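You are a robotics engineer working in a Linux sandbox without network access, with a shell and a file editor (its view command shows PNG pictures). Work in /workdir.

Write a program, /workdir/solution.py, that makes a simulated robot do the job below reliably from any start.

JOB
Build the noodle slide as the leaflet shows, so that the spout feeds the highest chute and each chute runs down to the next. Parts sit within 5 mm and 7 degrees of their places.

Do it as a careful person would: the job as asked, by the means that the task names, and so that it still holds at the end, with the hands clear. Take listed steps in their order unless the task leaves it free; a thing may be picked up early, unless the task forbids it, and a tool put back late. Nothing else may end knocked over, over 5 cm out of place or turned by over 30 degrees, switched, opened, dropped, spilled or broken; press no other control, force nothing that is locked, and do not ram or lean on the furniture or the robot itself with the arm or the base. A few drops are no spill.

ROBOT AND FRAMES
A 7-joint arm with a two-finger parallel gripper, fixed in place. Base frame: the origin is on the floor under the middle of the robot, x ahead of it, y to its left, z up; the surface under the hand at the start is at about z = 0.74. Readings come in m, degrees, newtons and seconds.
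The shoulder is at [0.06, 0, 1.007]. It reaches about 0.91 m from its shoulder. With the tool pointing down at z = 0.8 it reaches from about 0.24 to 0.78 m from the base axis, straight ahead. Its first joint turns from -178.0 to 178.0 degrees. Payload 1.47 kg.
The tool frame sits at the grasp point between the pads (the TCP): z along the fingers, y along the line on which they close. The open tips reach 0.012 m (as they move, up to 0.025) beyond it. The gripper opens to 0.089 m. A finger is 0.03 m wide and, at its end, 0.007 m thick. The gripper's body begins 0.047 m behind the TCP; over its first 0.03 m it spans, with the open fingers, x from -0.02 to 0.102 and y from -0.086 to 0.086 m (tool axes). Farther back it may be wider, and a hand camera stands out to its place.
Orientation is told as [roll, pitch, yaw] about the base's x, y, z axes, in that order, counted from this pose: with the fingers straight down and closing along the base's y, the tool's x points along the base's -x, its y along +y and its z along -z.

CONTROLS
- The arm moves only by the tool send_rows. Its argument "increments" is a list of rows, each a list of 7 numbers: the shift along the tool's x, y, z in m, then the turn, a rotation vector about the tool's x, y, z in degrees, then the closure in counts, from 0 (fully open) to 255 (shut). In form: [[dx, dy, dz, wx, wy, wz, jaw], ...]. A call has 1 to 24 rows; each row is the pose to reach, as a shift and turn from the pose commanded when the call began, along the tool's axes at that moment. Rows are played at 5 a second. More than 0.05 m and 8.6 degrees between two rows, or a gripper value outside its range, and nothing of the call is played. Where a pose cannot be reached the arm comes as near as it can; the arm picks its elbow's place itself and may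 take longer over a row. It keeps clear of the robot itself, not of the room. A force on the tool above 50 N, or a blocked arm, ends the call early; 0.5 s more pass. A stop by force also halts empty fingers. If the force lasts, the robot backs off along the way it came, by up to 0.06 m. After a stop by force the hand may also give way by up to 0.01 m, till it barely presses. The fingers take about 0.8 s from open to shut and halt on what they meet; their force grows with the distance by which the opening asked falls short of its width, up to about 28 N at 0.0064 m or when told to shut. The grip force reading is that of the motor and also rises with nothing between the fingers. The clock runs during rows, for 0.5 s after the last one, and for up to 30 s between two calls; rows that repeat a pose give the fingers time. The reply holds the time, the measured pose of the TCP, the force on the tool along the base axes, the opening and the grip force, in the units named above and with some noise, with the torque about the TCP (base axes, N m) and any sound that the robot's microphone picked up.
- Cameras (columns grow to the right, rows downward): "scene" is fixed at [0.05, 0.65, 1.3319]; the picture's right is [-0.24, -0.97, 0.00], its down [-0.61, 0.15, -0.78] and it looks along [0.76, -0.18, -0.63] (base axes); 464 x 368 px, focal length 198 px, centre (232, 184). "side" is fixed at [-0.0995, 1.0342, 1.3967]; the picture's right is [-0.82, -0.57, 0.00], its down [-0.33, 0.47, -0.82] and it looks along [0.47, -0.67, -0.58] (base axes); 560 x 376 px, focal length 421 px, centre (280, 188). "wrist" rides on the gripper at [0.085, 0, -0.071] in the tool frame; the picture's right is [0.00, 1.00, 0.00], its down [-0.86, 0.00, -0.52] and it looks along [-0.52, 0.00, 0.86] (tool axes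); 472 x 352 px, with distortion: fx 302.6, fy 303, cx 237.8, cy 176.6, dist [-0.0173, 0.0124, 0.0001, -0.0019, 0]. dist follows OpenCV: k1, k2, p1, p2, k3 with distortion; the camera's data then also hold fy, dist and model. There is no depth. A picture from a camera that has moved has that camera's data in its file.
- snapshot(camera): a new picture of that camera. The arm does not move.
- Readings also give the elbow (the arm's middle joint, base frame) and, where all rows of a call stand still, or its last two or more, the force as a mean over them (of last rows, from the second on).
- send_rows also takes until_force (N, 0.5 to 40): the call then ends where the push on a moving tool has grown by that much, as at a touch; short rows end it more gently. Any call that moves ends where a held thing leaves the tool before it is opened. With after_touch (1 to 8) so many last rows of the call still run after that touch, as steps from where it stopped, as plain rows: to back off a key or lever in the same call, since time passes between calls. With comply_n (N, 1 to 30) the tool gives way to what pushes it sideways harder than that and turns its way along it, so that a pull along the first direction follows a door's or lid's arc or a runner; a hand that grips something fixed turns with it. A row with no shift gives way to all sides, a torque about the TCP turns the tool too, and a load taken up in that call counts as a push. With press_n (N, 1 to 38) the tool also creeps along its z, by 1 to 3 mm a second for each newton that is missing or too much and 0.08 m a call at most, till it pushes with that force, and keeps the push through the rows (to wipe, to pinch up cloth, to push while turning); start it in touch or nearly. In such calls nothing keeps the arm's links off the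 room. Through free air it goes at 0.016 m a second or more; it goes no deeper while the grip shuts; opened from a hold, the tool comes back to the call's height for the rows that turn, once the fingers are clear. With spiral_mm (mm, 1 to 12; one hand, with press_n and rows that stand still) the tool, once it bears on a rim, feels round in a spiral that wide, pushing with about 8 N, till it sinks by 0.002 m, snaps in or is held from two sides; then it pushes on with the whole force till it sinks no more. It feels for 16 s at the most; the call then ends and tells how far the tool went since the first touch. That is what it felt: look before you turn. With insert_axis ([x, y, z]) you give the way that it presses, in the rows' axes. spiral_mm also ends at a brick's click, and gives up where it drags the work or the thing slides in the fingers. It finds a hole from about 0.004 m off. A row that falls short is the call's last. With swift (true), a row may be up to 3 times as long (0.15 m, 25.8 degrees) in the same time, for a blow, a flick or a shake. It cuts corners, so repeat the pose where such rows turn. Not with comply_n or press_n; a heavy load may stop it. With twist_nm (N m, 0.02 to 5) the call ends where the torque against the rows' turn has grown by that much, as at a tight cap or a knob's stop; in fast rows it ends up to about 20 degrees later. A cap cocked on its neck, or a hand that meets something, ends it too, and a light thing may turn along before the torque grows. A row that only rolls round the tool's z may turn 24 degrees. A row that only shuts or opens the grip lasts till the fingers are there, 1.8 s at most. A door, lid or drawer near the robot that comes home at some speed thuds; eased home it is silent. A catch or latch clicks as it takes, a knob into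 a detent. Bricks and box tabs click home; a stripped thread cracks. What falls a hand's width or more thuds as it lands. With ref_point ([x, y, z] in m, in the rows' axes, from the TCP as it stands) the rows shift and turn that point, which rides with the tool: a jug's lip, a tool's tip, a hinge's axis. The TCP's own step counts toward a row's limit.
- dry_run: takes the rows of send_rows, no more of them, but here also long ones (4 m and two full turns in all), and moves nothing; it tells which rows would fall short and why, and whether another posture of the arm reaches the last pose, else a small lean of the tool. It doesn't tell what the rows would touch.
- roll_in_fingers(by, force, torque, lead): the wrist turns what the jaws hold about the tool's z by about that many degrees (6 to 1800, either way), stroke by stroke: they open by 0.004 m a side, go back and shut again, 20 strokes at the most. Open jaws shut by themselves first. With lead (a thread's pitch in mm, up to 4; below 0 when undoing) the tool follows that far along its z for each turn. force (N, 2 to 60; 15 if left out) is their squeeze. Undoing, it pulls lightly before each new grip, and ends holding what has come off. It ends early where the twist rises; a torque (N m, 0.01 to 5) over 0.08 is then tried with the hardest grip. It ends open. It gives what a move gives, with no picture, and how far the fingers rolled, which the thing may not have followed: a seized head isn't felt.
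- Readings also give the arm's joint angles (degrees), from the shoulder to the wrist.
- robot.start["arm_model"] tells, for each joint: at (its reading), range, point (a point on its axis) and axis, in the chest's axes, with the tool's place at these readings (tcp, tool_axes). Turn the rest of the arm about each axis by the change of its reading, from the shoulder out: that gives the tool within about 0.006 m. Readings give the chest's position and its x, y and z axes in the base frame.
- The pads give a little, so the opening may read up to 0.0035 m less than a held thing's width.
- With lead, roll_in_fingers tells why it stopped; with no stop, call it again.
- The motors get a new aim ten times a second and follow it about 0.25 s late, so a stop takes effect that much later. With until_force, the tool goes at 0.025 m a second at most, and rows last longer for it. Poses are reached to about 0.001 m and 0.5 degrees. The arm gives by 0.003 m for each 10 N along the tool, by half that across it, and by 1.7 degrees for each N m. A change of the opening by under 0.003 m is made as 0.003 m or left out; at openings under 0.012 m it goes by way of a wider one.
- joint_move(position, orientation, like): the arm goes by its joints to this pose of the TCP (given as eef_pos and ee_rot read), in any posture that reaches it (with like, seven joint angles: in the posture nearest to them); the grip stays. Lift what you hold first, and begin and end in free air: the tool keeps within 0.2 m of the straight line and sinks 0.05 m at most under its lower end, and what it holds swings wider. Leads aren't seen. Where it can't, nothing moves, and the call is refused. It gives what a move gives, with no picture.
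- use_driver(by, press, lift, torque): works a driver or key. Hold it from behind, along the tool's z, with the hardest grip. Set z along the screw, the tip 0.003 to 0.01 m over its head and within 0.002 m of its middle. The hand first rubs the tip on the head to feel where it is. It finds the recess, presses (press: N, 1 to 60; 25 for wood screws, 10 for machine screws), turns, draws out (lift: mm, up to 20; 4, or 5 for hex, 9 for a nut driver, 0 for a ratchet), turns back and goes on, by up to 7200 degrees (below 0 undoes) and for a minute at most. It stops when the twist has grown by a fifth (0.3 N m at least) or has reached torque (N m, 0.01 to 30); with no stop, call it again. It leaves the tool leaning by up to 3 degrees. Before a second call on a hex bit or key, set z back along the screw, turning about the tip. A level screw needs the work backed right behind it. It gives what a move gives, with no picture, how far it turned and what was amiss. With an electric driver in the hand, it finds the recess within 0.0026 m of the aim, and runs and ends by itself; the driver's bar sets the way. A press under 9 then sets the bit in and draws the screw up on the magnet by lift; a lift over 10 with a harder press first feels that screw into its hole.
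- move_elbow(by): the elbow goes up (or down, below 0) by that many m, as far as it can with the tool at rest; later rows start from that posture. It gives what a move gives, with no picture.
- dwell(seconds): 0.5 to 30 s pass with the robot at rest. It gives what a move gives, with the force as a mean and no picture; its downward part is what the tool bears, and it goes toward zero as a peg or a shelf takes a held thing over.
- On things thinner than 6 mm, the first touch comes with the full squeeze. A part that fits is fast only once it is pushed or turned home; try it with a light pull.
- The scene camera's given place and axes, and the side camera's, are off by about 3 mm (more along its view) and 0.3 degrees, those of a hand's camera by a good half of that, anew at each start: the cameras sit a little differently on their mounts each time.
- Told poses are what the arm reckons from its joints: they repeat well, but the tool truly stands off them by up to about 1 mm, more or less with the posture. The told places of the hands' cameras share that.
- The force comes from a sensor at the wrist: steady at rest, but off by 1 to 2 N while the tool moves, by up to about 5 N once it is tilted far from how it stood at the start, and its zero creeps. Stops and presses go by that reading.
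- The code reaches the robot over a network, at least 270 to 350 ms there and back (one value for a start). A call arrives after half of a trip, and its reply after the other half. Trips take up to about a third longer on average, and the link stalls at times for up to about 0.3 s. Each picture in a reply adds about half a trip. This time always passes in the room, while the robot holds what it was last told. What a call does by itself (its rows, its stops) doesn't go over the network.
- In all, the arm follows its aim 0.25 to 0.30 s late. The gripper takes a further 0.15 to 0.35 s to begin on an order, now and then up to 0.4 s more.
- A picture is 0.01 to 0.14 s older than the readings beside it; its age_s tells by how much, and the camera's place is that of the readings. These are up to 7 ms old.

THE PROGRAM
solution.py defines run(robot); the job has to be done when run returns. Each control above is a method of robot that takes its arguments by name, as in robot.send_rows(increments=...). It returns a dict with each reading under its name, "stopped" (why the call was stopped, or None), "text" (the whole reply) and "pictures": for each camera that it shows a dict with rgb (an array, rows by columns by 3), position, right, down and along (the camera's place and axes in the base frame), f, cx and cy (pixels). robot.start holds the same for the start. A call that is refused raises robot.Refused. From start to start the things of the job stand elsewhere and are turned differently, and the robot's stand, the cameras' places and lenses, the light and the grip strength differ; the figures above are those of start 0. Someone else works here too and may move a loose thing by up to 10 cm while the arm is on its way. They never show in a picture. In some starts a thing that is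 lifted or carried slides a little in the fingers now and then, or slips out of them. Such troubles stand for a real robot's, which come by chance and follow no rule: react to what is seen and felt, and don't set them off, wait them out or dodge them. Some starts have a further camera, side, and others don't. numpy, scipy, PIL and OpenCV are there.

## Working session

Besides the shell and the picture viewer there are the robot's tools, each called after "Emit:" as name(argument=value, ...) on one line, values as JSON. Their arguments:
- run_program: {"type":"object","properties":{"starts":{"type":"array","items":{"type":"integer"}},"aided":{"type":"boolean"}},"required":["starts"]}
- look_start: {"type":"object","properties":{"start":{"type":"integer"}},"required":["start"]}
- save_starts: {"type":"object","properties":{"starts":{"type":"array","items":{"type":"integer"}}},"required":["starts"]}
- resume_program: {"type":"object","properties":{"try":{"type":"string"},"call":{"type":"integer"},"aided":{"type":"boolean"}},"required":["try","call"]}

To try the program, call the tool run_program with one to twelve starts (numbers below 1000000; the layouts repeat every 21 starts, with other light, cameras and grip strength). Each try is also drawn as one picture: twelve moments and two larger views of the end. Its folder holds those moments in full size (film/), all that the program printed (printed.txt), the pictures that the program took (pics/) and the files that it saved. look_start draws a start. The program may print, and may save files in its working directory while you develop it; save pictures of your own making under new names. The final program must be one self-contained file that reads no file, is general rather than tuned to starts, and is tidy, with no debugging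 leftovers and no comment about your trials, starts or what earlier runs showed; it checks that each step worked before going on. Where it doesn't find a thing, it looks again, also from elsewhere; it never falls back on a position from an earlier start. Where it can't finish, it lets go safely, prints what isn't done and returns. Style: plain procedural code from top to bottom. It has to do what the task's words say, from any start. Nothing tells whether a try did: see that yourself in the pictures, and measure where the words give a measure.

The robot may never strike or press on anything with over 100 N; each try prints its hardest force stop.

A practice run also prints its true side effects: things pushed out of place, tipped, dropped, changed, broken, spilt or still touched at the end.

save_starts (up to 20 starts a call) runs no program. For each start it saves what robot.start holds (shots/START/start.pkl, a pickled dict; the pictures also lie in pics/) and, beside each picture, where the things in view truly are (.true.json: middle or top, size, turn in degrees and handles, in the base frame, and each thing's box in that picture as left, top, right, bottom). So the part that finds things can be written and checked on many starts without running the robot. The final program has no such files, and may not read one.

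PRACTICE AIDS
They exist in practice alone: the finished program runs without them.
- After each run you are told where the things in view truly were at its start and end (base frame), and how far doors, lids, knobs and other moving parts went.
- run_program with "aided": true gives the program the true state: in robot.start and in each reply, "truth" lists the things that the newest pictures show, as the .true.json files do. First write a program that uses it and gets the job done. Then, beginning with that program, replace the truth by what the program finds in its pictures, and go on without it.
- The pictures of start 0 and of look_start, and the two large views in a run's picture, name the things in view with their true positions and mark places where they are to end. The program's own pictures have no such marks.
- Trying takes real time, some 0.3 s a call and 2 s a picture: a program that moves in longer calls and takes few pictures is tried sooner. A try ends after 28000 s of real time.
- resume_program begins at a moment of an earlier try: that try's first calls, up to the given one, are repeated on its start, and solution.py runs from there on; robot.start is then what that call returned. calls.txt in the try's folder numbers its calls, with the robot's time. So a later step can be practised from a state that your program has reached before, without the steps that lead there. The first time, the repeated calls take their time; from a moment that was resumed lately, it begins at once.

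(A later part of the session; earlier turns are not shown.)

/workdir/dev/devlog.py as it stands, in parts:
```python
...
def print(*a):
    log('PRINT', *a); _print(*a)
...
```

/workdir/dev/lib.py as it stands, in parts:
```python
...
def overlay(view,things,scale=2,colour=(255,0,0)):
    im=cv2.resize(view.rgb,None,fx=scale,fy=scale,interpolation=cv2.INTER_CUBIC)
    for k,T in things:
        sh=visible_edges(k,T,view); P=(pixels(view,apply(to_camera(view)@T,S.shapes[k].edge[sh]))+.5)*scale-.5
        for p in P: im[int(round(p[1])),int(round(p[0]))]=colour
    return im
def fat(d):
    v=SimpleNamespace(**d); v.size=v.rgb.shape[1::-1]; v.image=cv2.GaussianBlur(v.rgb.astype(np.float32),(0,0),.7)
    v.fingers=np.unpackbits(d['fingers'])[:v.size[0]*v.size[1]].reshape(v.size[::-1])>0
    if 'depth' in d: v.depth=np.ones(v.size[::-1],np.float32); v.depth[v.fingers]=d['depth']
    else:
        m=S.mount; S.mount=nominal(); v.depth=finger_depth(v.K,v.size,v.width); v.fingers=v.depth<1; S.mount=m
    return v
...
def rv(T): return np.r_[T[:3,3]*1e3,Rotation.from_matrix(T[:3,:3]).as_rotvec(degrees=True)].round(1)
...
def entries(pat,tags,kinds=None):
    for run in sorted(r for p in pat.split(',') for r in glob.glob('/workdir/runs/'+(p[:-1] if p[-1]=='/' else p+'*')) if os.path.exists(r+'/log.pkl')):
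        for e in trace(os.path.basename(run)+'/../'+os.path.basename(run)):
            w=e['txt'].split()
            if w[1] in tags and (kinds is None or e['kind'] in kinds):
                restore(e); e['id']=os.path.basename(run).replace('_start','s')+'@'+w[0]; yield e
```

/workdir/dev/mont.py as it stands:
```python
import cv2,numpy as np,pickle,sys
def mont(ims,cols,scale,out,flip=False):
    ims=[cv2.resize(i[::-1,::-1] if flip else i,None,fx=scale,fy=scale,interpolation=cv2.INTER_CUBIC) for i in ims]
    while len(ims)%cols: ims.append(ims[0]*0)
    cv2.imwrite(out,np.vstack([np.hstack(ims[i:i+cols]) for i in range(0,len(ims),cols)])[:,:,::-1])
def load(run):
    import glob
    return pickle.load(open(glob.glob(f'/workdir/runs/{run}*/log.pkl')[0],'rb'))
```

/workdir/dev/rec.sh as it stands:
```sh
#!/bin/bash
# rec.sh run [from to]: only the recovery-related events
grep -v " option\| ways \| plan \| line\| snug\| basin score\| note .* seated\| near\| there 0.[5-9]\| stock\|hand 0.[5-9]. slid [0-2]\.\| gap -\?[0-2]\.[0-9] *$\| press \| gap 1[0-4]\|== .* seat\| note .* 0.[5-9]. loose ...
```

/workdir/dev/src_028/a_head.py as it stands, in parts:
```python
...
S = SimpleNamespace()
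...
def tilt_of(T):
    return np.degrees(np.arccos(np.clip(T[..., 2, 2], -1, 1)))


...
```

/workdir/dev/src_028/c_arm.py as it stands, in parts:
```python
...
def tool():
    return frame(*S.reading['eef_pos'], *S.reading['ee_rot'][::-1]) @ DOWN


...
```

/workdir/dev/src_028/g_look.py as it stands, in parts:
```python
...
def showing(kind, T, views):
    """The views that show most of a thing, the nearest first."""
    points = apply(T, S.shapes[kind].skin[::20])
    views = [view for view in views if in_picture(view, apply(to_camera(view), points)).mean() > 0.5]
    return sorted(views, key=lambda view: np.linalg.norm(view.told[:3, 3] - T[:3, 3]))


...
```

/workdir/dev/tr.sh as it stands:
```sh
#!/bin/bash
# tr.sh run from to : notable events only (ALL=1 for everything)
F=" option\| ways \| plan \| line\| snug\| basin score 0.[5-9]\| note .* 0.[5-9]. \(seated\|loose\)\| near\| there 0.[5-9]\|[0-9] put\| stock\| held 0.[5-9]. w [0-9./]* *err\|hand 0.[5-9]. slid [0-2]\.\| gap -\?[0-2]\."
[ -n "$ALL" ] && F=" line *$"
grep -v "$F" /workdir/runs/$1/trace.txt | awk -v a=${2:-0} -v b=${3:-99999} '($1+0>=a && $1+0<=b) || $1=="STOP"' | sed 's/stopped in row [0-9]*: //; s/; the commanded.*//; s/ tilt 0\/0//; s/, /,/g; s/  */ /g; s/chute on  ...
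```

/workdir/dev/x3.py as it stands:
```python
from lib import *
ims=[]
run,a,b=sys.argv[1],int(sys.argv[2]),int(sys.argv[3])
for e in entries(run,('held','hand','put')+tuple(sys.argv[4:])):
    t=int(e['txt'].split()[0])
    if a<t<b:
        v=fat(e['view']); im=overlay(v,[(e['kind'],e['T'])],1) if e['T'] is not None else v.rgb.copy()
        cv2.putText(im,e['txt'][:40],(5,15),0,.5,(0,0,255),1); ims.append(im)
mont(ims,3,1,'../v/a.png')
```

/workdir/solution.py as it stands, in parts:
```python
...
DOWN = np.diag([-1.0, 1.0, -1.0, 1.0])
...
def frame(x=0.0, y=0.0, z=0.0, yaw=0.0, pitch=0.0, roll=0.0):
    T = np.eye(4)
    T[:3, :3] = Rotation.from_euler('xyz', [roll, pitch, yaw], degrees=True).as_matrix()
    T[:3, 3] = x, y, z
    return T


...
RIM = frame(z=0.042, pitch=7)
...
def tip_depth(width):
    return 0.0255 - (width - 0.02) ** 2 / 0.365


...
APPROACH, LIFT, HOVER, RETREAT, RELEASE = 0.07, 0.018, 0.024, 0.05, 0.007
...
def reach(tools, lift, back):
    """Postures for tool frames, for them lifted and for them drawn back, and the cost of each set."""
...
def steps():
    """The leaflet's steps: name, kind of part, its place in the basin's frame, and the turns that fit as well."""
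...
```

Emit:
run_program(starts=[73,74,75,76,77,78,79,80,81,83,85,86], aided=true)

```text
start 73: the program ran to its end; ended at 630 s after 356 calls; force stops 0; side effects: none; picture: runs/029_start73/film.png
truly, at the start (base frame, m): short post middle [0.61, 0.084, 0.772], turned -93.0 degrees; bamboo chute middle [0.391, 0.447, 0.766], turned -91.0 degrees; medium post middle [0.388, 0.203, 0.794], turned 53.0 degrees; bamboo chute middle [0.469, 0.565, 0.766], turned -88.0 degrees; tall post middle [0.677, 0.154, 0.815], turned 90.0 degrees; bamboo chute middle [0.596, 0.562, 0.766], turned -117.0 degrees; noodle strainer middle [0.317, 0.549, 0.764], turned -15.0 degrees; water pump middle [0.35, 0.083, 0.767], turned 31.0 degrees; riser pipe middle [0.512, 0.078, 0.823], turned 100.0 degrees; spout head middle [0.4, 0.0, 0.756], turned -46.0 degrees; slide basin middle [0.545, 0.325, 0.755], turned -90.0 degrees; leaflet middle [0.852, 0.341, 0.873], turned -90.0 degrees
truly, at the end (base frame, m): short post middle [0.477, 0.295, 0.785], turned -90.0 degrees; bamboo chute middle [0.477, 0.293, 0.829], turned 90.0 degrees; medium post middle [0.555, 0.245, 0.806], turned 91.0 degrees; bamboo chute middle [0.556, 0.245, 0.872], turned -180.0 degrees; tall post middle [0.61, 0.325, 0.828], turned 90.0 degrees; bamboo chute middle [0.61, 0.326, 0.915], turned -90.0 degrees; noodle strainer middle [0.487, 0.385, 0.771], turned -16.0 degrees; water pump middle [0.609, 0.426, 0.774], turned 0.0 degrees; riser pipe middle [0.609, 0.426, 0.87], turned 0.0 degrees; spout head middle [0.609, 0.408, 0.955], turned -90.0 degrees; slide basin middle [0.545, 0.325, 0.755], turned -90.0 degrees; leaflet middle [0.852, 0.341, 0.873], turned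 -90.0 degrees; long divider middle [0.426, 0.792, 0.759], turned -90.0 degrees
the noodle slide is built
cpu 113

start 74: the program ran to its end; ended at 661 s after 364 calls; force stops 0; side effects: none; picture: runs/029_start74/film.png
truly, at the start (base frame, m): short post middle [0.276, 0.154, 0.772], turned 81.0 degrees; bamboo chute middle [0.36, 0.665, 0.766], turned 145.0 degrees; medium post middle [0.541, 0.179, 0.794], turned -168.0 degrees; bamboo chute middle [0.49, 0.633, 0.766], turned -83.0 degrees; tall post middle [0.537, 0.091, 0.815], turned -68.0 degrees; bamboo chute middle [0.57, 0.612, 0.766], turned -97.0 degrees; noodle strainer middle [0.295, 0.531, 0.764], turned 75.0 degrees; water pump middle [0.377, 0.122, 0.767], turned -146.0 degrees; riser pipe middle [0.607, 0.165, 0.823], turned 10.0 degrees; spout head middle [0.302, 0.218, 0.756], turned -180.0 degrees; slide basin middle [0.495, 0.375, 0.755], turned -90.0 degrees; plate hoop middle [0.33, -0.065, 0.776], turned -180.0 degrees; plate hoop middle [0.382, -0.065, 0.776], turned -180.0 degrees; plate hoop middle [0.434, -0.065, 0.776], turned -180.0 degrees
truly, at the end (base frame, m): short post middle [0.427, 0.345, 0.785], turned 180.0 degrees; bamboo chute middle [0.427, 0.344, 0.829], turned 89.0 degrees; medium post middle [0.505, 0.295, 0.806], turned 178.0 degrees; bamboo chute middle [0.506, 0.295, 0.872], turned -180.0 degrees; tall post middle [0.56, 0.375, 0.828], turned 0.0 degrees; bamboo chute middle [0.56, 0.376, 0.915], turned -90.0 degrees; noodle strainer middle [0.436, 0.434, 0.771], turned -16.0 degrees; water pump middle [0.56, 0.476, 0.774], turned -180.0 degrees; riser pipe middle [0.56, 0.476, 0.87], turned -91.0 degrees; spout head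 middle [0.56, 0.458, 0.955], turned -90.0 degrees; slide basin middle [0.495, 0.375, 0.755], turned -90.0 degrees; leaflet middle [0.775, 0.347, 0.873], turned -86.0 degrees; long divider middle [0.376, 0.842, 0.759], turned -90.0 degrees
the noodle slide is built
cpu 118

start 75: the program ran to its end; ended at 765 s after 421 calls; force stops 0; side effects: none; picture: runs/029_start75/film.png
truly, at the start (base frame, m): short post middle [0.747, 0.057, 0.772], turned 143.0 degrees; bamboo chute middle [0.494, 0.26, 0.766], turned 62.0 degrees; medium post middle [0.527, -0.287, 0.794], turned -131.0 degrees; bamboo chute middle [0.633, 0.239, 0.766], turned -81.0 degrees; tall post middle [0.588, -0.316, 0.815], turned -130.0 degrees; bamboo chute middle [0.796, 0.25, 0.766], turned -17.0 degrees; noodle strainer middle [0.406, 0.039, 0.764], turned 75.0 degrees; water pump middle [0.416, -0.26, 0.767], turned -178.0 degrees; riser pipe middle [0.67, -0.341, 0.823], turned 120.0 degrees; spout head middle [0.415, -0.168, 0.756], turned -82.0 degrees; plate hoop middle [0.43, -0.465, 0.776], turned -180.0 degrees; plate hoop middle [0.482, -0.465, 0.776], turned -180.0 degrees; slide basin middle [0.595, -0.025, 0.755], turned -90.0 degrees; plate hoop middle [0.534, -0.465, 0.776], turned -180.0 degrees; plate hoop middle [0.586, -0.465, 0.776], turned -180.0 degrees; plate hoop middle [0.638, -0.465, 0.776], turned -180.0 degrees
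truly, at the end (base frame, m): short post middle [0.527, -0.055, 0.785], turned 0.0 degrees; bamboo chute middle [0.527, -0.055, 0.829], turned 90.0 degrees; medium post middle [0.605, -0.105, 0.806], turned -90.0 degrees; bamboo chute middle [0.606, -0.105, 0.872], turned 180.0 degrees; tall post middle [0.66, -0.025, 0.828], turned -90.0 degrees; bamboo chute middle [0.66, -0.023, 0.915], turned -90.0 degrees; noodle strainer middle [0.537, 0.036, 0.771], turned 69.0 degrees; water pump middle [0.661, 0.077, 0.774], turned -90.0 degrees; riser pipe middle [0.661, 0.077, 0.87], turned 180.0 degrees; spout head middle [0.66, 0.059, 0.955], turned -90.0 degrees; slide basin middle [0.595, -0.025, 0.755], turned -90.0 degrees; leaflet middle [0.898, -0.057, 0.873], turned -89.0 degrees; plate hoop middle [0.69, -0.465, 0.776], turned -180.0 degrees; plate hoop middle [0.638, -0.465, 0.776], turned -180.0 degrees; plate hoop middle [0.586, -0.465, 0.776], turned -180.0 degrees; plate hoop middle [0.534, -0.465, 0.776], turned -180.0 degrees
the part slipped out of the fingers
the part slipped out of the fingers
the noodle slide is built
cpu 147

start 76: the program ran to its end; ended at 816 s after 425 calls; force stops 0; side effects: none; picture: runs/029_start76/film.png
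truly, at the start (base frame, m): short post middle [0.227, 0.17, 0.772], turned 30.0 degrees; bamboo chute middle [0.356, 0.682, 0.766], turned -88.0 degrees; medium post middle [0.371, 0.232, 0.794], turned -135.0 degrees; bamboo chute middle [0.269, 0.729, 0.766], turned 90.0 degrees; tall post middle [0.713, 0.214, 0.815], turned -2.0 degrees; bamboo chute middle [0.491, 0.677, 0.766], turned 59.0 degrees; noodle strainer middle [0.251, 0.531, 0.764], turned 6.0 degrees; water pump middle [0.3, 0.208, 0.767], turned 51.0 degrees; riser pipe middle [0.485, 0.116, 0.823], turned -43.0 degrees; spout head middle [0.26, 0.395, 0.756], turned 67.0 degrees; slide basin middle [0.445, 0.425, 0.755], turned -90.0 degrees
truly, at the end (base frame, m): short post middle [0.377, 0.395, 0.785], turned 0.0 degrees; bamboo chute middle [0.378, 0.394, 0.829], turned 90.0 degrees; medium post middle [0.455, 0.345, 0.806], turned -90.0 degrees; bamboo chute middle [0.456, 0.345, 0.872], turned -180.0 degrees; tall post middle [0.51, 0.425, 0.828], turned 0.0 degrees; bamboo chute middle [0.51, 0.426, 0.915], turned -90.0 degrees; noodle strainer middle [0.388, 0.485, 0.771], turned 5.0 degrees; water pump middle [0.51, 0.526, 0.774], turned 89.0 degrees; riser pipe middle [0.51, 0.526, 0.87], turned 178.0 degrees; spout head middle [0.509, 0.508, 0.955], turned -93.0 degrees; slide basin middle [0.445, 0.425, 0.755], turned -90.0 degrees
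the noodle slide is built
cpu 131

start 77: the program ran to its end; ended at 785 s after 413 calls; force stops 0; side effects: none; picture: runs/029_start77/film.png
truly, at the start (base frame, m): short post middle [0.313, 0.23, 0.772], turned 158.0 degrees; bamboo chute middle [0.29, 0.645, 0.766], turned -179.0 degrees; medium post middle [0.499, 0.219, 0.794], turned 96.0 degrees; bamboo chute middle [0.427, 0.7, 0.766], turned 96.0 degrees; tall post middle [0.286, 0.418, 0.815], turned 164.0 degrees; bamboo chute middle [0.601, 0.687, 0.766], turned 33.0 degrees; noodle strainer middle [0.254, 0.552, 0.764], turned 11.0 degrees; water pump middle [0.592, 0.114, 0.767], turned -19.0 degrees; riser pipe middle [0.367, 0.181, 0.823], turned 176.0 degrees; spout head middle [0.226, 0.326, 0.756], turned 13.0 degrees
truly, at the end (base frame, m): short post middle [0.377, 0.395, 0.785], turned 90.0 degrees; bamboo chute middle [0.377, 0.394, 0.829], turned 90.0 degrees; medium post middle [0.455, 0.345, 0.806], turned 92.0 degrees; bamboo chute middle [0.456, 0.345, 0.872], turned -180.0 degrees; tall post middle [0.51, 0.425, 0.828], turned 90.0 degrees; bamboo chute middle [0.509, 0.427, 0.915], turned -90.0 degrees; noodle strainer middle [0.387, 0.484, 0.771], turned -79.0 degrees; water pump middle [0.509, 0.526, 0.774], turned 90.0 degrees; riser pipe middle [0.509, 0.526, 0.87], turned 90.0 degrees; spout head middle [0.509, 0.508, 0.955], turned -90.0 degrees; slide basin middle [0.445, 0.425, 0.755], turned -90.0 degrees
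the chute is not where it was
the noodle slide is built
cpu 145

start 78: the program ran to its end; ended at 781 s after 419 calls; force stops 0; side effects: none; picture: runs/029_start78/film.png
truly, at the start (base frame, m): short post middle [0.594, 0.151, 0.772], turned -139.0 degrees; bamboo chute middle [0.466, 0.64, 0.766], turned -94.0 degrees; medium post middle [0.461, 0.126, 0.794], turned 29.0 degrees; bamboo chute middle [0.573, 0.652, 0.766], turned -59.0 degrees; tall post middle [0.68, 0.158, 0.815], turned 99.0 degrees; bamboo chute middle [0.677, 0.622, 0.766], turned -92.0 degrees; noodle strainer middle [0.379, 0.595, 0.764], turned -63.0 degrees; water pump middle [0.403, 0.223, 0.767], turned -7.0 degrees; riser pipe middle [0.641, 0.069, 0.823], turned -77.0 degrees; spout head middle [0.433, 0.439, 0.756], turned 157.0 degrees; slide basin middle [0.595, 0.375, 0.755], turned -90.0 degrees
truly, at the end (base frame, m): short post middle [0.527, 0.345, 0.785], turned -90.0 degrees; bamboo chute middle [0.527, 0.345, 0.829], turned 90.0 degrees; medium post middle [0.605, 0.295, 0.806], turned 0.0 degrees; bamboo chute middle [0.606, 0.295, 0.872], turned 180.0 degrees; tall post middle [0.66, 0.375, 0.828], turned -180.0 degrees; bamboo chute middle [0.659, 0.376, 0.915], turned -90.0 degrees; noodle strainer middle [0.536, 0.435, 0.771], turned -67.0 degrees; water pump middle [0.659, 0.476, 0.774], turned 180.0 degrees; riser pipe middle [0.659, 0.476, 0.87], turned -91.0 degrees; spout head middle [0.659, 0.458, 0.955], turned -90.0 degrees; slide basin middle [0.595, 0.375, 0.755], turned -90.0 degrees; plate hoop middle [0.482, -0.065, 0.776], turned -180.0 degrees; plate hoop middle [0.534, -0.065, 0.776], turned -180.0 degrees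; plate hoop middle [0.43, -0.065, 0.776], turned -180.0 degrees; plate hoop middle [0.586, -0.065, 0.776], turned -180.0 degrees
the noodle slide is built
cpu 130

start 79: the program ran to its end; ended at 703 s after 381 calls; force stops 0; side effects: none; picture: runs/029_start79/film.png
truly, at the start (base frame, m): short post middle [0.491, 0.204, 0.772], turned -99.0 degrees; bamboo chute middle [0.382, 0.672, 0.766], turned 98.0 degrees; medium post middle [0.624, 0.219, 0.794], turned 179.0 degrees; bamboo chute middle [0.473, 0.703, 0.766], turned -91.0 degrees; tall post middle [0.617, 0.111, 0.815], turned -37.0 degrees; bamboo chute middle [0.609, 0.684, 0.766], turned 177.0 degrees; noodle strainer middle [0.322, 0.503, 0.764], turned 129.0 degrees; water pump middle [0.337, 0.23, 0.767], turned 68.0 degrees; riser pipe middle [0.299, 0.399, 0.823], turned -161.0 degrees; spout head middle [0.318, 0.131, 0.756], turned -179.0 degrees; plate hoop middle [0.434, -0.015, 0.776], turned -180.0 degrees; plate hoop middle [0.486, -0.015, 0.776], turned -180.0 degrees; plate hoop middle [0.382, -0.015, 0.776], turned -180.0 degrees; plate hoop middle [0.538, -0.015, 0.776], turned -180.0 degrees; plate hoop middle [0.33, -0.015, 0.776], turned -180.0 degrees; plate hoop middle [0.59, -0.015, 0.776], turned -180.0 degrees
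truly, at the end (base frame, m): short post middle [0.427, 0.395, 0.785], turned 0.0 degrees; bamboo chute middle [0.427, 0.394, 0.829], turned 90.0 degrees; medium post middle [0.505, 0.345, 0.806], turned -180.0 degrees; bamboo chute middle [0.505, 0.345, 0.872], turned -180.0 degrees; tall post middle [0.56, 0.425, 0.828], turned 1.0 degrees; bamboo chute middle [0.56, 0.426, 0.915], turned -90.0 degrees; noodle strainer middle [0.436, 0.485, 0.771], turned 134.0 degrees; water pump middle [0.56, 0.526, 0.774], turned -179.0 degrees; riser pipe middle [0.56, 0.526, 0.87], turned -179.0 degrees; spout head middle [0.56, 0.509, 0.955], turned -90.0 degrees; slide basin middle [0.495, 0.425, 0.755], turned -90.0 degrees; leaflet middle [0.764, 0.378, 0.873], turned -89.0 degrees
the noodle slide is built
cpu 121

start 80: the program ran to its end; ended at 1993 s after 838 calls; force stops 0; side effects: none; picture: runs/029_start80/film.png
truly, at the start (base frame, m): short post middle [0.253, -0.448, 0.772], turned -105.0 degrees; bamboo chute middle [0.572, -0.135, 0.766], turned -140.0 degrees; medium post middle [0.386, -0.47, 0.794], turned 171.0 degrees; bamboo chute middle [0.738, -0.152, 0.766], turned -49.0 degrees; tall post middle [0.475, -0.516, 0.815], turned -153.0 degrees; bamboo chute middle [0.861, -0.23, 0.766], turned -134.0 degrees; noodle strainer middle [0.691, -0.008, 0.764], turned -164.0 degrees; water pump middle [0.445, -0.264, 0.767], turned -65.0 degrees; riser pipe middle [0.383, -0.623, 0.823], turned 111.0 degrees; spout head middle [0.32, -0.392, 0.756], turned -175.0 degrees; plate hoop middle [0.187, -0.562, 0.776], turned 135.0 degrees; plate hoop middle [0.224, -0.599, 0.776], turned 135.0 degrees; plate hoop middle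 [0.261, -0.636, 0.776], turned 135.0 degrees; slide basin middle [0.615, -0.368, 0.755], turned -135.0 degrees
truly, at the end (base frame, m): short post middle [0.546, -0.341, 0.785], turned 45.0 degrees; bamboo chute middle [0.545, -0.342, 0.829], turned 45.0 degrees; medium post middle [0.565, -0.431, 0.806], turned -135.0 degrees; bamboo chute middle [0.566, -0.432, 0.872], turned 135.0 degrees; tall post middle [0.661, -0.413, 0.828], turned -135.0 degrees; bamboo chute middle [0.635, -0.075, 0.758], turned 162.0 degrees; noodle strainer middle [0.617, -0.285, 0.771], turned -72.0 degrees; water pump middle [0.732, -0.342, 0.774], turned -45.0 degrees; riser pipe middle [0.383, -0.623, 0.823], turned 111.0 degrees; spout head middle [0.32, -0.392, 0.756], turned -175.0 degrees; leaflet middle [0.834, -0.534, 0.873], turned -140.0 degrees; slide basin middle [0.615, -0.368, 0.755], turned -135.0 degrees; plate hoop middle [0.371, -0.746, 0.776], turned 135.0 degrees; plate hoop middle [0.334, -0.709, 0.776], turned 135.0 degrees; plate hoop middle [0.298, -0.672, 0.776], turned 135.0 degrees; plate hoop middle [0.261, -0.636, 0.776], turned 135.0 degrees
the chute did not stay in its place
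no way to take the chute
no way to take the chute
no way to take the chute
no way to take the chute
no chute in sight
no chute in sight
no way to take the chute
no chute in sight
no chute in sight
no chute in sight
no chute in sight
no chute in sight
no chute in sight
no chute in sight
not done: chute on the tall post, riser, spout
cpu 614

start 81: the program ran to its end; ended at 763 s after 413 calls; force stops 0; side effects: none; picture: runs/029_start81/film.png
truly, at the start (base frame, m): short post middle [0.349, 0.458, 0.772], turned -36.0 degrees; bamboo chute middle [0.395, 0.688, 0.766], turned 88.0 degrees; medium post middle [0.568, 0.223, 0.794], turned -121.0 degrees; bamboo chute middle [0.461, 0.701, 0.766], turned -92.0 degrees; tall post middle [0.667, 0.105, 0.815], turned -169.0 degrees; bamboo chute middle [0.547, 0.702, 0.766], turned -76.0 degrees; noodle strainer middle [0.313, 0.642, 0.764], turned -25.0 degrees; water pump middle [0.387, 0.181, 0.767], turned 112.0 degrees; riser pipe middle [0.286, 0.337, 0.823], turned -174.0 degrees; spout head middle [0.404, 0.095, 0.756], turned 157.0 degrees; slide basin middle [0.495, 0.425, 0.755], turned -90.0 degrees; plate hoop middle [0.33, -0.015, 0.776], turned -180.0 degrees; plate hoop middle [0.382, -0.015, 0.776], turned -180.0 degrees; plate hoop middle [0.434, -0.015, 0.776], turned -180.0 degrees; plate hoop middle [0.486, -0.015, 0.776], turned -180.0 degrees; plate hoop middle [0.538, -0.015, 0.776], turned -180.0 degrees
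truly, at the end (base frame, m): short post middle [0.426, 0.395, 0.785], turned 0.0 degrees; bamboo chute middle [0.426, 0.393, 0.829], turned 90.0 degrees; medium post middle [0.505, 0.345, 0.806], turned -90.0 degrees; bamboo chute middle [0.506, 0.345, 0.872], turned -180.0 degrees; tall post middle [0.56, 0.425, 0.828], turned -89.0 degrees; bamboo chute middle [0.56, 0.426, 0.915], turned -90.0 degrees; noodle strainer middle [0.437, 0.484, 0.771], turned -30.0 degrees; water pump middle [0.56, 0.526, 0.774], turned 0.0 degrees; riser pipe middle [0.559, 0.526, 0.87], turned -180.0 degrees; spout head middle [0.56, 0.509, 0.955], turned -90.0 degrees; slide basin middle [0.495, 0.425, 0.755], turned -90.0 degrees; leaflet middle [0.758, 0.421, 0.873], turned -99.0 degrees
the chute is not where it was
the noodle slide is built
cpu 148

start 83: the program ran to its end; ended at 790 s after 409 calls; force stops 0; side effects: none; picture: runs/029_start83/film.png
truly, at the start (base frame, m): short post middle [0.571, 0.02, 0.772], turned -83.0 degrees; bamboo chute middle [0.367, 0.634, 0.766], turned 87.0 degrees; medium post middle [0.561, 0.099, 0.794], turned 24.0 degrees; bamboo chute middle [0.46, 0.646, 0.766], turned -83.0 degrees; tall post middle [0.327, 0.108, 0.815], turned 180.0 degrees; bamboo chute middle [0.644, 0.648, 0.766], turned 176.0 degrees; noodle strainer middle [0.299, 0.474, 0.764], turned 23.0 degrees; water pump middle [0.479, 0.125, 0.767], turned -177.0 degrees; riser pipe middle [0.401, 0.17, 0.823], turned -80.0 degrees; spout head middle [0.319, 0.181, 0.756], turned 122.0 degrees; plate hoop middle [0.486, -0.065, 0.776], turned -180.0 degrees; plate hoop middle [0.538, -0.065, 0.776], turned -180.0 degrees; plate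 hoop middle [0.434, -0.065, 0.776], turned -180.0 degrees; plate hoop middle [0.59, -0.065, 0.776], turned -180.0 degrees; drip board middle [0.49, -0.32, 0.752], turned -90.0 degrees; plate hoop middle [0.382, -0.065, 0.776], turned -180.0 degrees
truly, at the end (base frame, m): short post middle [0.427, 0.345, 0.785], turned 0.0 degrees; bamboo chute middle [0.427, 0.345, 0.829], turned 90.0 degrees; medium post middle [0.505, 0.295, 0.806], turned 89.0 degrees; bamboo chute middle [0.506, 0.295, 0.872], turned 180.0 degrees; tall post middle [0.56, 0.375, 0.828], turned 179.0 degrees; bamboo chute middle [0.56, 0.376, 0.915], turned -90.0 degrees; noodle strainer middle [0.436, 0.435, 0.771], turned 23.0 degrees; water pump middle [0.56, 0.477, 0.774], turned -180.0 degrees; riser pipe middle [0.56, 0.476, 0.87], turned 180.0 degrees; spout head middle [0.56, 0.459, 0.955], turned -90.0 degrees; slide basin middle [0.495, 0.375, 0.755], turned -90.0 degrees; leaflet middle [0.782, 0.362, 0.873], turned -83.0 degrees
the chute is not where it was
the noodle slide is built
cpu 147

start 85: the program ran to its end; ended at 764 s after 406 calls; force stops 0; side effects: none; picture: runs/029_start85/film.png
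truly, at the start (base frame, m): short post middle [0.637, 0.361, 0.772], turned -99.0 degrees; bamboo chute middle [0.383, 0.617, 0.766], turned -92.0 degrees; medium post middle [0.34, 0.242, 0.794], turned 119.0 degrees; bamboo chute middle [0.314, 0.595, 0.766], turned -86.0 degrees; tall post middle [0.325, 0.1, 0.815], turned -66.0 degrees; bamboo chute middle [0.529, 0.615, 0.766], turned 169.0 degrees; noodle strainer middle [0.335, 0.342, 0.764], turned 119.0 degrees; water pump middle [0.544, 0.056, 0.767], turned -69.0 degrees; riser pipe middle [0.605, 0.166, 0.823], turned -83.0 degrees; spout head middle [0.332, 0.177, 0.756], turned 4.0 degrees; slide basin middle [0.495, 0.375, 0.755], turned -90.0 degrees
truly, at the end (base frame, m): short post middle [0.427, 0.345, 0.785], turned -90.0 degrees; bamboo chute middle [0.506, 0.295, 0.872], turned -180.0 degrees; medium post middle [0.505, 0.295, 0.806], turned 89.0 degrees; bamboo chute middle [0.427, 0.344, 0.829], turned 90.0 degrees; tall post middle [0.56, 0.375, 0.828], turned -92.0 degrees; bamboo chute middle [0.56, 0.376, 0.915], turned -90.0 degrees; noodle strainer middle [0.437, 0.435, 0.771], turned 27.0 degrees; water pump middle [0.56, 0.476, 0.774], turned -89.0 degrees; riser pipe middle [0.56, 0.476, 0.87], turned -179.0 degrees; spout head middle [0.56, 0.458, 0.955], turned -90.0 degrees; leaflet middle [0.785, 0.359, 0.873], turned -92.0 degrees; slide basin middle [0.495, 0.375, 0.755], turned -90.0 degrees; plate hoop middle [0.59, -0.065, 0.776], turned -180.0 degrees
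the chute is not where it was
the noodle slide is built
cpu 144

start 86: the program ran to its end; ended at 712 s after 381 calls; force stops 0; side effects: none; picture: runs/029_start86/film.png
truly, at the start (base frame, m): short post middle [0.284, -0.098, 0.772], turned -41.0 degrees; bamboo chute middle [0.606, 0.172, 0.766], turned 13.0 degrees; medium post middle [0.486, -0.272, 0.794], turned 118.0 degrees; bamboo chute middle [0.764, 0.147, 0.766], turned -114.0 degrees; tall post middle [0.519, -0.377, 0.815], turned 94.0 degrees; bamboo chute middle [0.877, 0.053, 0.766], turned 154.0 degrees; noodle strainer middle [0.515, 0.086, 0.764], turned -160.0 degrees; water pump middle [0.357, -0.125, 0.767], turned -5.0 degrees; riser pipe middle [0.407, -0.327, 0.823], turned -177.0 degrees; spout head middle [0.444, 0.021, 0.756], turned -51.0 degrees; slide basin middle [0.615, -0.085, 0.755], turned -135.0 degrees
truly, at the end (base frame, m): short post middle [0.546, -0.058, 0.785], turned -45.0 degrees; bamboo chute middle [0.546, -0.059, 0.829], turned 45.0 degrees; medium post middle [0.565, -0.149, 0.806], turned 135.0 degrees; bamboo chute middle [0.566, -0.15, 0.872], turned 135.0 degrees; tall post middle [0.661, -0.131, 0.828], turned 137.0 degrees; bamboo chute middle [0.662, -0.13, 0.915], turned -135.0 degrees; noodle strainer middle [0.616, -0.002, 0.771], turned 103.0 degrees; water pump middle [0.732, -0.059, 0.774], turned 45.0 degrees; riser pipe middle [0.732, -0.059, 0.87], turned -46.0 degrees; spout head middle [0.72, -0.072, 0.955], turned -136.0 degrees; slide basin middle [0.615, -0.085, 0.755], turned -135.0 degrees; leaflet middle [0.802, -0.289, 0.873], turned -130.0 degrees; chopstick case middle [0.907, 0.284, 0.751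], turned -135.0 degrees; long divider middle [0.861, 0.329, 0.759], turned -135.0 degrees
the spout is not where it was
the noodle slide is built
cpu 133
```

```bash
cd /workdir; dev/rec.sh 029_start80 380 1250; echo; dev/rec.sh 029_start75; cd dev; python3 x3.py 029_start80 520 620 there
```

```text
 537 drag [ -0. -28. 0.] [-2,22,0] y-1|571 note chute 0.63 [0,-3,-1] y-180 t14/0|604 note chute 0.62 [3,-6,5] y-3 t23/0|604 == medium post move 8.1 grip 0.0|663 == medium post move 7.6 grip 0.7|678 note chute 0.62 [5,-10,-4] y-3 t24/0|682 there 0.40 [5,-7,2] y-3 t24/0|691 held 0.35 w 37.4/39.9 moved [1,-12,0] y-6 t25/2|704 hand 0.36 slid 25.2 [0,11,-18] y-3 t9/27|712 hand 0.37 slid 0.6 [1,13,-15] y-3 t0/25|724 gap -11.8 |729 note chute 0.29 lost [1,4,-2] y180|729 put|729 the chute did not stay in its place|761 == medium post move 8.3 grip 0.0|888 drag [-26. 11. 0.] [-1,-2,-3] y10 t0/44|924 note chute 0.66 [0,0,1] y0 t86/85|953 note chute 0.65 [0,-1,1] y0 t84/85|978 drag [-26. 11. 0.] [23,-11,1] y0 t84/85|1012 note chute 0.71 [0,0,0] y-0 t84/85|1043 note chute 0.67 [0,0,0] y-0 t86/85|1043 no way to take the chute|1081 note chute 0.69 [0,0,0] y-0 t85/85|1112 note chute 0.68 [0,0,1] y-0 t84/85|1112 no way to take the chute|1150 note chute 0.68 [0,-1,1] y-0 t84/85|1181 note chute 0.67 [0,-1,0] y-0 t85/85|1181 no way to take the chute|1219 note chute 0.70 [0,0,0] y-0 t85/85

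 116 survey|STOP joint_move the held thing left the tool|143 the part slipped out of the fingers|STOP joint_move the held thing left the tool|259 the part slipped out of the fingers|287 note riser 0.69 [1,3,1] y2|765 the noodle slide is built|765 endTraceback (most recent call last):
  File "/workdir/dev/x3.py", line 9, in <module>
    mont(ims,3,1,'../v/a.png')
    ~~~~^^^^^^^^^^^^^^^^^^^^^^
  File "/workdir/dev/mont.py", line 5, in mont
    cv2.imwrite(out,np.vstack([np.hstack(ims[i:i+cols]) for i in range(0,len(ims),cols)])[:,:,::-1])
                    ~~~~~~~~~^^^^^^^^^^^^^^^^^^^^^^^^^^^^^^^^^^^^^^^^^^^^^^^^^^^^^^^^^^^^
    return _nx.concatenate(arrs, 0, dtype=dtype, casting=casting)
           ~~~~~~~~~~~~~~~^^^^^^^^^^^^^^^^^^^^^^^^^^^^^^^^^^^^^^^
ValueError: need at least one array to concatenate
```

View /workdir/v/a.png

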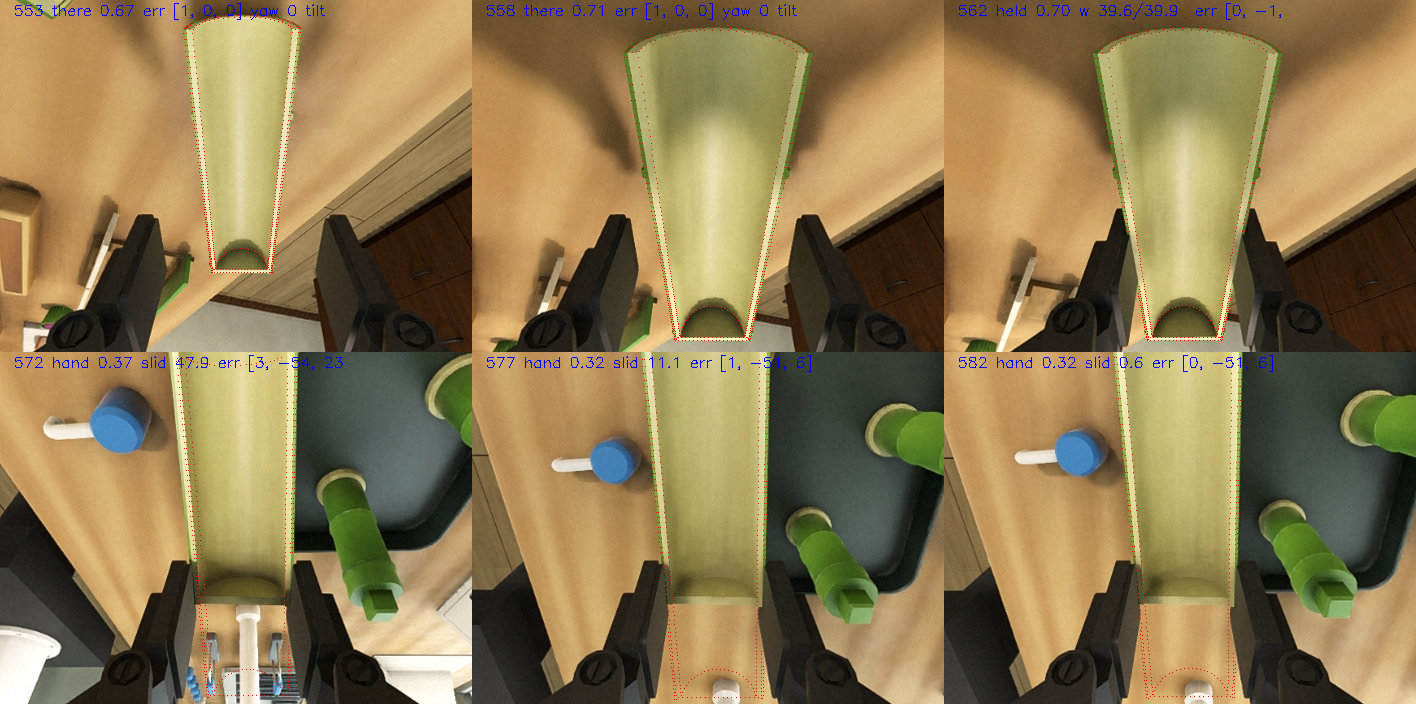

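```bash
cd /workdir; ALL=1 dev/tr.sh 029_start80 470 605; cd dev; cat > x7.py <<'E'
from lib import *
ims=[]
run,t=sys.argv[1],int(sys.argv[2]); kind=sys.argv[3]; near=np.array(eval(sys.argv[4]))
for e in entries(run,('survey','stock')):
    if int(e['txt'].split()[0])==t:
        part=min([p for p in S.parts if p.kind==kind and p.T is not None],key=lambda p:np.linalg.norm(p.T[:2,3]-near))
        print(rv(part.T),tilt_of(part.T))
        for v in showing(kind,part.T,[fat(v) for v in e['views']])[:6]:
            ims.append(overlay(v,[(kind,part.T)],1))
mont(ims,3,1,'../v/a.png')
E
python3 x7.py 029_start80 604 chute '(.86,-.23)'
```

```text
 479 hand 0.61 slid 0.3 err [-1,1,1] yaw 0|479 basin score 0.67 254 [-0.5 0.2 -0.1] -0.0|486 line the force on the tool changed by as much as was asked|486 gap 0.1 |487 hand 0.60 slid 0.1 err [-1,0,0] yaw 0|495 basin score 0.51 399 [-0.3 -0.5 0.1] -0.1|495 snug 0.61|495 note chute 0.58 seated err [-1,0,-1] yaw 0 tilt 1/0|495 put err [-1,0,0] yaw -0|495 plan 943 33 0 0|495 plan 1642 33 0 0|495 plan 943 33 0 0|495 plan 1642 33 0 0|534 line the force on the tool changed by as much as was asked|537 drag [ -0. -28. 0.] err [-2,22,0] yaw -1|571 basin score 0.74 1243 [ 0.6 -0.1 -0.3] 0.1|571 snug 0.74|571 note chute 0.75 seated err [-1,0,0] yaw 0 tilt 1/0|571 snug 0.77|571 note chute 0.78 seated err [1,0,0] yaw 0 tilt 1/0|571 snug 0.65|571 note tall post 0.65 seated err [0,-1,0] yaw 0|571 snug 0.71|571 note strainer 0.71 seated err [1,-1,-1] yaw 26 tilt 2/0|571 snug 0.65|571 note pump 0.65 seated err [1,-1,0] yaw 1 tilt 1/0|571 ways chute [0.6 0.54] [0.69 0.71] [14,15]|571 ways chute [0.6 0.4] [0.68 0.69] [15,21]|571 ways chute [-0.4 -0.2] [0.58 0.22] [38,56]|571 ways chute [-0.92 0.03] [0.46 0.14] [37,55]|571 ways chute [ 0.19 -1.79] [ 0.27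 -0.02] [83,38]|571 ways chute [0.26 0.2 ] [0.33 0.35] [69,44]|571 option chute 0.54 0.63|571 option chute 0.52 0.63|571 option chute 0.39 0.31|571 option chute 0.37 0.36|571 option chute 0.36 0.48|571 option chute 0.29 0.26|571 note chute 0.63 loose err [0,-3,-1] yaw -180 tilt 14/0|604 ways chute [0.62 0.59] [0.76 0.69] [23,14]|604 note chute 0.62 loose err [3,-6,5] yaw -3 tilt 23/0|604 stock|604 plan 1642 146 0 0|604 plan 943 14 3 2|604 == medium post move 8.1 grip 0.0
[ 867.9 -269.5  747.4   11.2  -27.7 -133.6] 23.41103245297925
```

View /workdir/v/a.png

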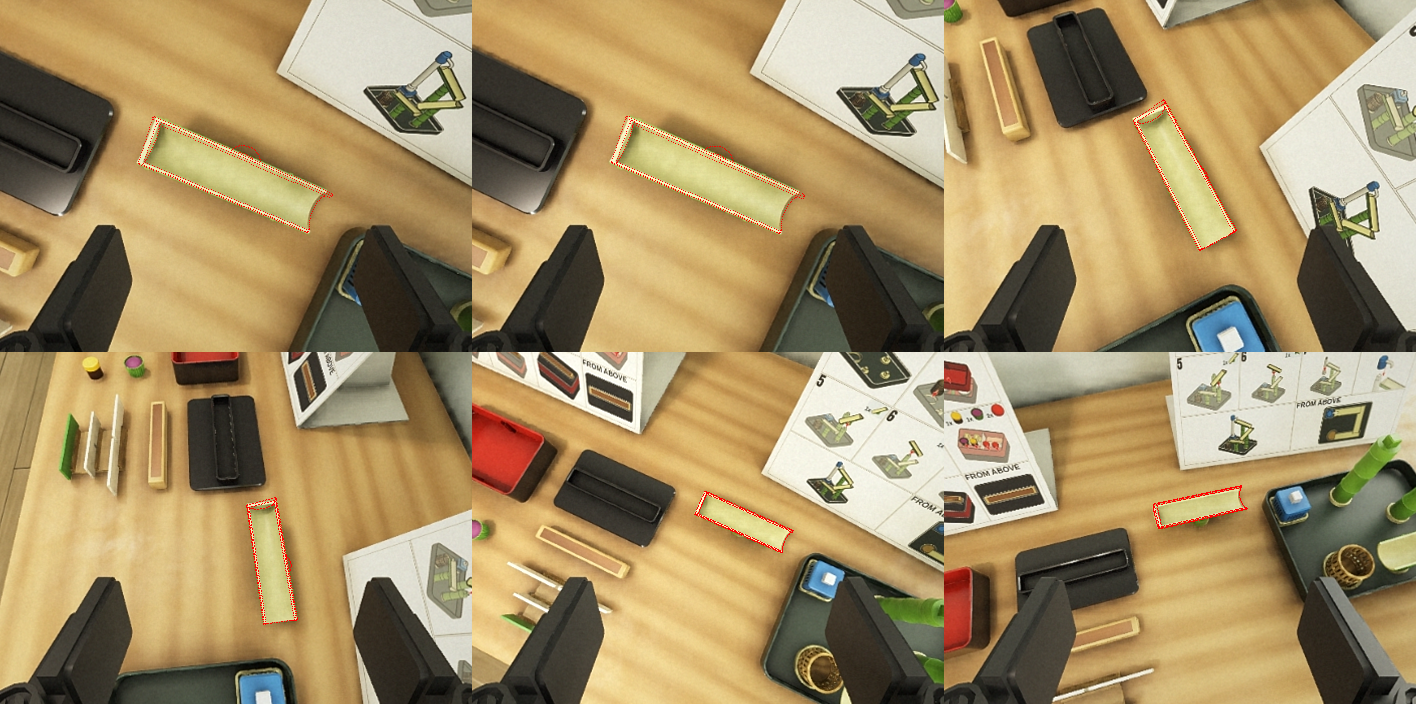

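```bash
cd /workdir/dev; grep -A8 "if kind == 'chute':" ../runs/027_start61/solution.py | grep -B1 -A6 "RIM @ frame(x / 1000" | head -12; cat > x8.py <<'E'
from lib import *
import pickle
seen=set()
for e in entries(sys.argv[1],('survey',)):
    lay=int(e['id'].split('s')[1].split('@')[0])%21
    if lay in seen: continue
    seen.add(lay); out=[]
    for step in S.steps[5:8]:
        T=S.basin@step.places[0]; row=[]
        for roll in (0,5,10,15):
            tools=np.array([T@RIM@frame(x/1000,roll=s*roll)@frame(yaw=yaw,pitch=p)@DOWN@frame(z=.014-tip_depth(.04)) for s in (1,-1) for x in (0,-20,20,-40,40,-58,58) for yaw in (0,180) for p in (0,-10,10,-20,20,-30,30)])
            q,c=reach(tools,HOVER,RETREAT); row.append('%3d/%.1f'%(np.isfinite(c).sum(),c.min()))
        out.append(' '.join(row))
    print(lay,' | '.join(out[1:]))
E
python3 x8.py 029,028,027
```

```text
    if kind == 'chute':
        return [(RIM @ frame(x / 1000, roll=roll) @ frame(yaw=yaw, pitch=pitch), depth + 20 * abs(np.sin(np.radians(roll))),
                 abs(x) / 40 + (pitch / 25) ** 2 + abs(roll) / 10 + (14 - depth) / 6, abs(roll) <= 15)
                for x in (0, -20, 20, -40, 40, -58, 58) for yaw in (0, 180) for pitch in pitches
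                for roll in (0, -15, 15, -30, 30, -45, 45) for depth in (14, 6)]
    height, depths = GRIP_DEPTHS.get(kind) or (SHOULDERS[kind] - 15, (16, 8, 1, -3))
    ways = [(frame(z=height / 1000, yaw=yaw, pitch=pitch), depth, (pitch / 25) ** 2 + (depths[0] - depth) / 6, True)
            for yaw in (square if kind == 'pump' else FACES) for pitch in pitches for depth in depths]
18 188/0.0 188/0.0 186/0.0 184/0.0 | 136/0.0 136/0.0 134/0.0 130/0.1
19 160/0.0 160/0.0 158/0.0 158/0.1 |  92/0.1  90/0.1  90/0.0  86/0.0
20 192/0.0 194/0.0 192/0.0 190/0.0 | 164/0.0 160/0.0 154/0.0 146/0.1
0 188/0.0 188/0.0 188/0.0 184/0.0 | 136/0.0 136/0.0 134/0.0 130/0.1
1 192/0.0 194/0.0 192/0.0 190/0.0 | 164/0.0 160/0.0 154/0.0 146/0.1
2 192/0.0 194/0.0 192/0.0 168/0.0 | 172/0.0 170/0.0 164/0.0 154/0.0
3 196/0.0 196/0.0 194/0.0 192/0.0 | 164/0.0 158/0.0 158/0.0 152/0.0
4 188/0.0 188/0.0 188/0.0 184/0.0 | 136/0.0 136/0.0 136/0.0 130/0.1
5 196/0.0 196/0.0 194/0.0 169/0.0 | 184/0.0 180/0.0 174/0.0 164/0.0
6 160/0.0 160/0.0 158/0.0 156/0.1 |  92/0.1  90/0.1  90/0.0  84/0.0
7 188/0.0 186/0.0 186/0.0 157/0.0 | 160/0.0 154/0.0 148/0.0 138/0.0
8 196/0.0 196/0.0 196/0.0 176/0.0 | 196/0.0 192/0.0 188/0.0 184/0.0
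9 160/0.0 160/0.0 158/0.0 156/0.1 |  92/0.1  90/0.1  90/0.0  84/0.0
10 188/0.0 186/0.0 186/0.0 157/0.0 | 156/0.0 154/0.0 148/0.0 138/0.0
11 192/0.0 194/0.0 192/0.0 190/0.0 | 164/0.0 160/0.0 154/0.0 146/0.1
12 148/0.0 149/0.0 139/0.1 141/0.1 | 196/0.1 196/0.1 190/0.0 118/0.0
13 196/0.0 196/0.0 194/0.0 192/0.0 | 164/0.0 158/0.0 156/0.0 150/0.0
14 196/0.0 196/0.0 194/0.0 192/0.0 | 164/0.0 158/0.0 156/0.0 150/0.0
15 160/0.0 160/0.0 158/0.0 158/0.1 |  92/0.1  90/0.1  90/0.0  86/0.0
16 188/0.0 188/0.0 186/0.0 184/0.0 | 136/0.0 136/0.0 134/0.0 130/0.1
17  80/0.0  86/0.1  98/0.1 107/0.3 |   0/inf  20/1.6  68/0.3  88/0.1
```

```bash
cd /workdir/dev; cat > x9.py <<'E'
from lib import *
line_=''
for e in entries(sys.argv[1],('there','held','hand'),('chute',)):
    w=e['txt'].split(); T=e['T']
    r=np.degrees(np.arcsin(tool()[:3,1]@(T@RIM)[:3,2]))
    if w[1]=='there': r0=r; continue
    if w[1]=='held':
        if line_: print(line_)
        line_=('%s r%.0f w%s:'%(e['id'],r0,w[4]) if abs(r0)>5 else ''); t0=int(w[0])
    if line_:
        # roll that would explain the true tilt, by sign of least change
        line_+=' [%d %.0f t%s w%.1f]'%(int(w[0])-t0,r,w[-1],e['reading']['grip_width']*1e3)
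print(line_)
E
python3 x9.py 020,021,022,023,027,028,029
```

```text
Traceback (most recent call last):
  File "/workdir/dev/x9.py", line 9, in <module>
    line_=('%s r%.0f w%s:'%(e['id'],r0,w[4]) if abs(r0)>5 else ''); t0=int(w[0])
                                                    ^^
NameError: name 'r0' is not defined. Did you mean: 'rv'?
```

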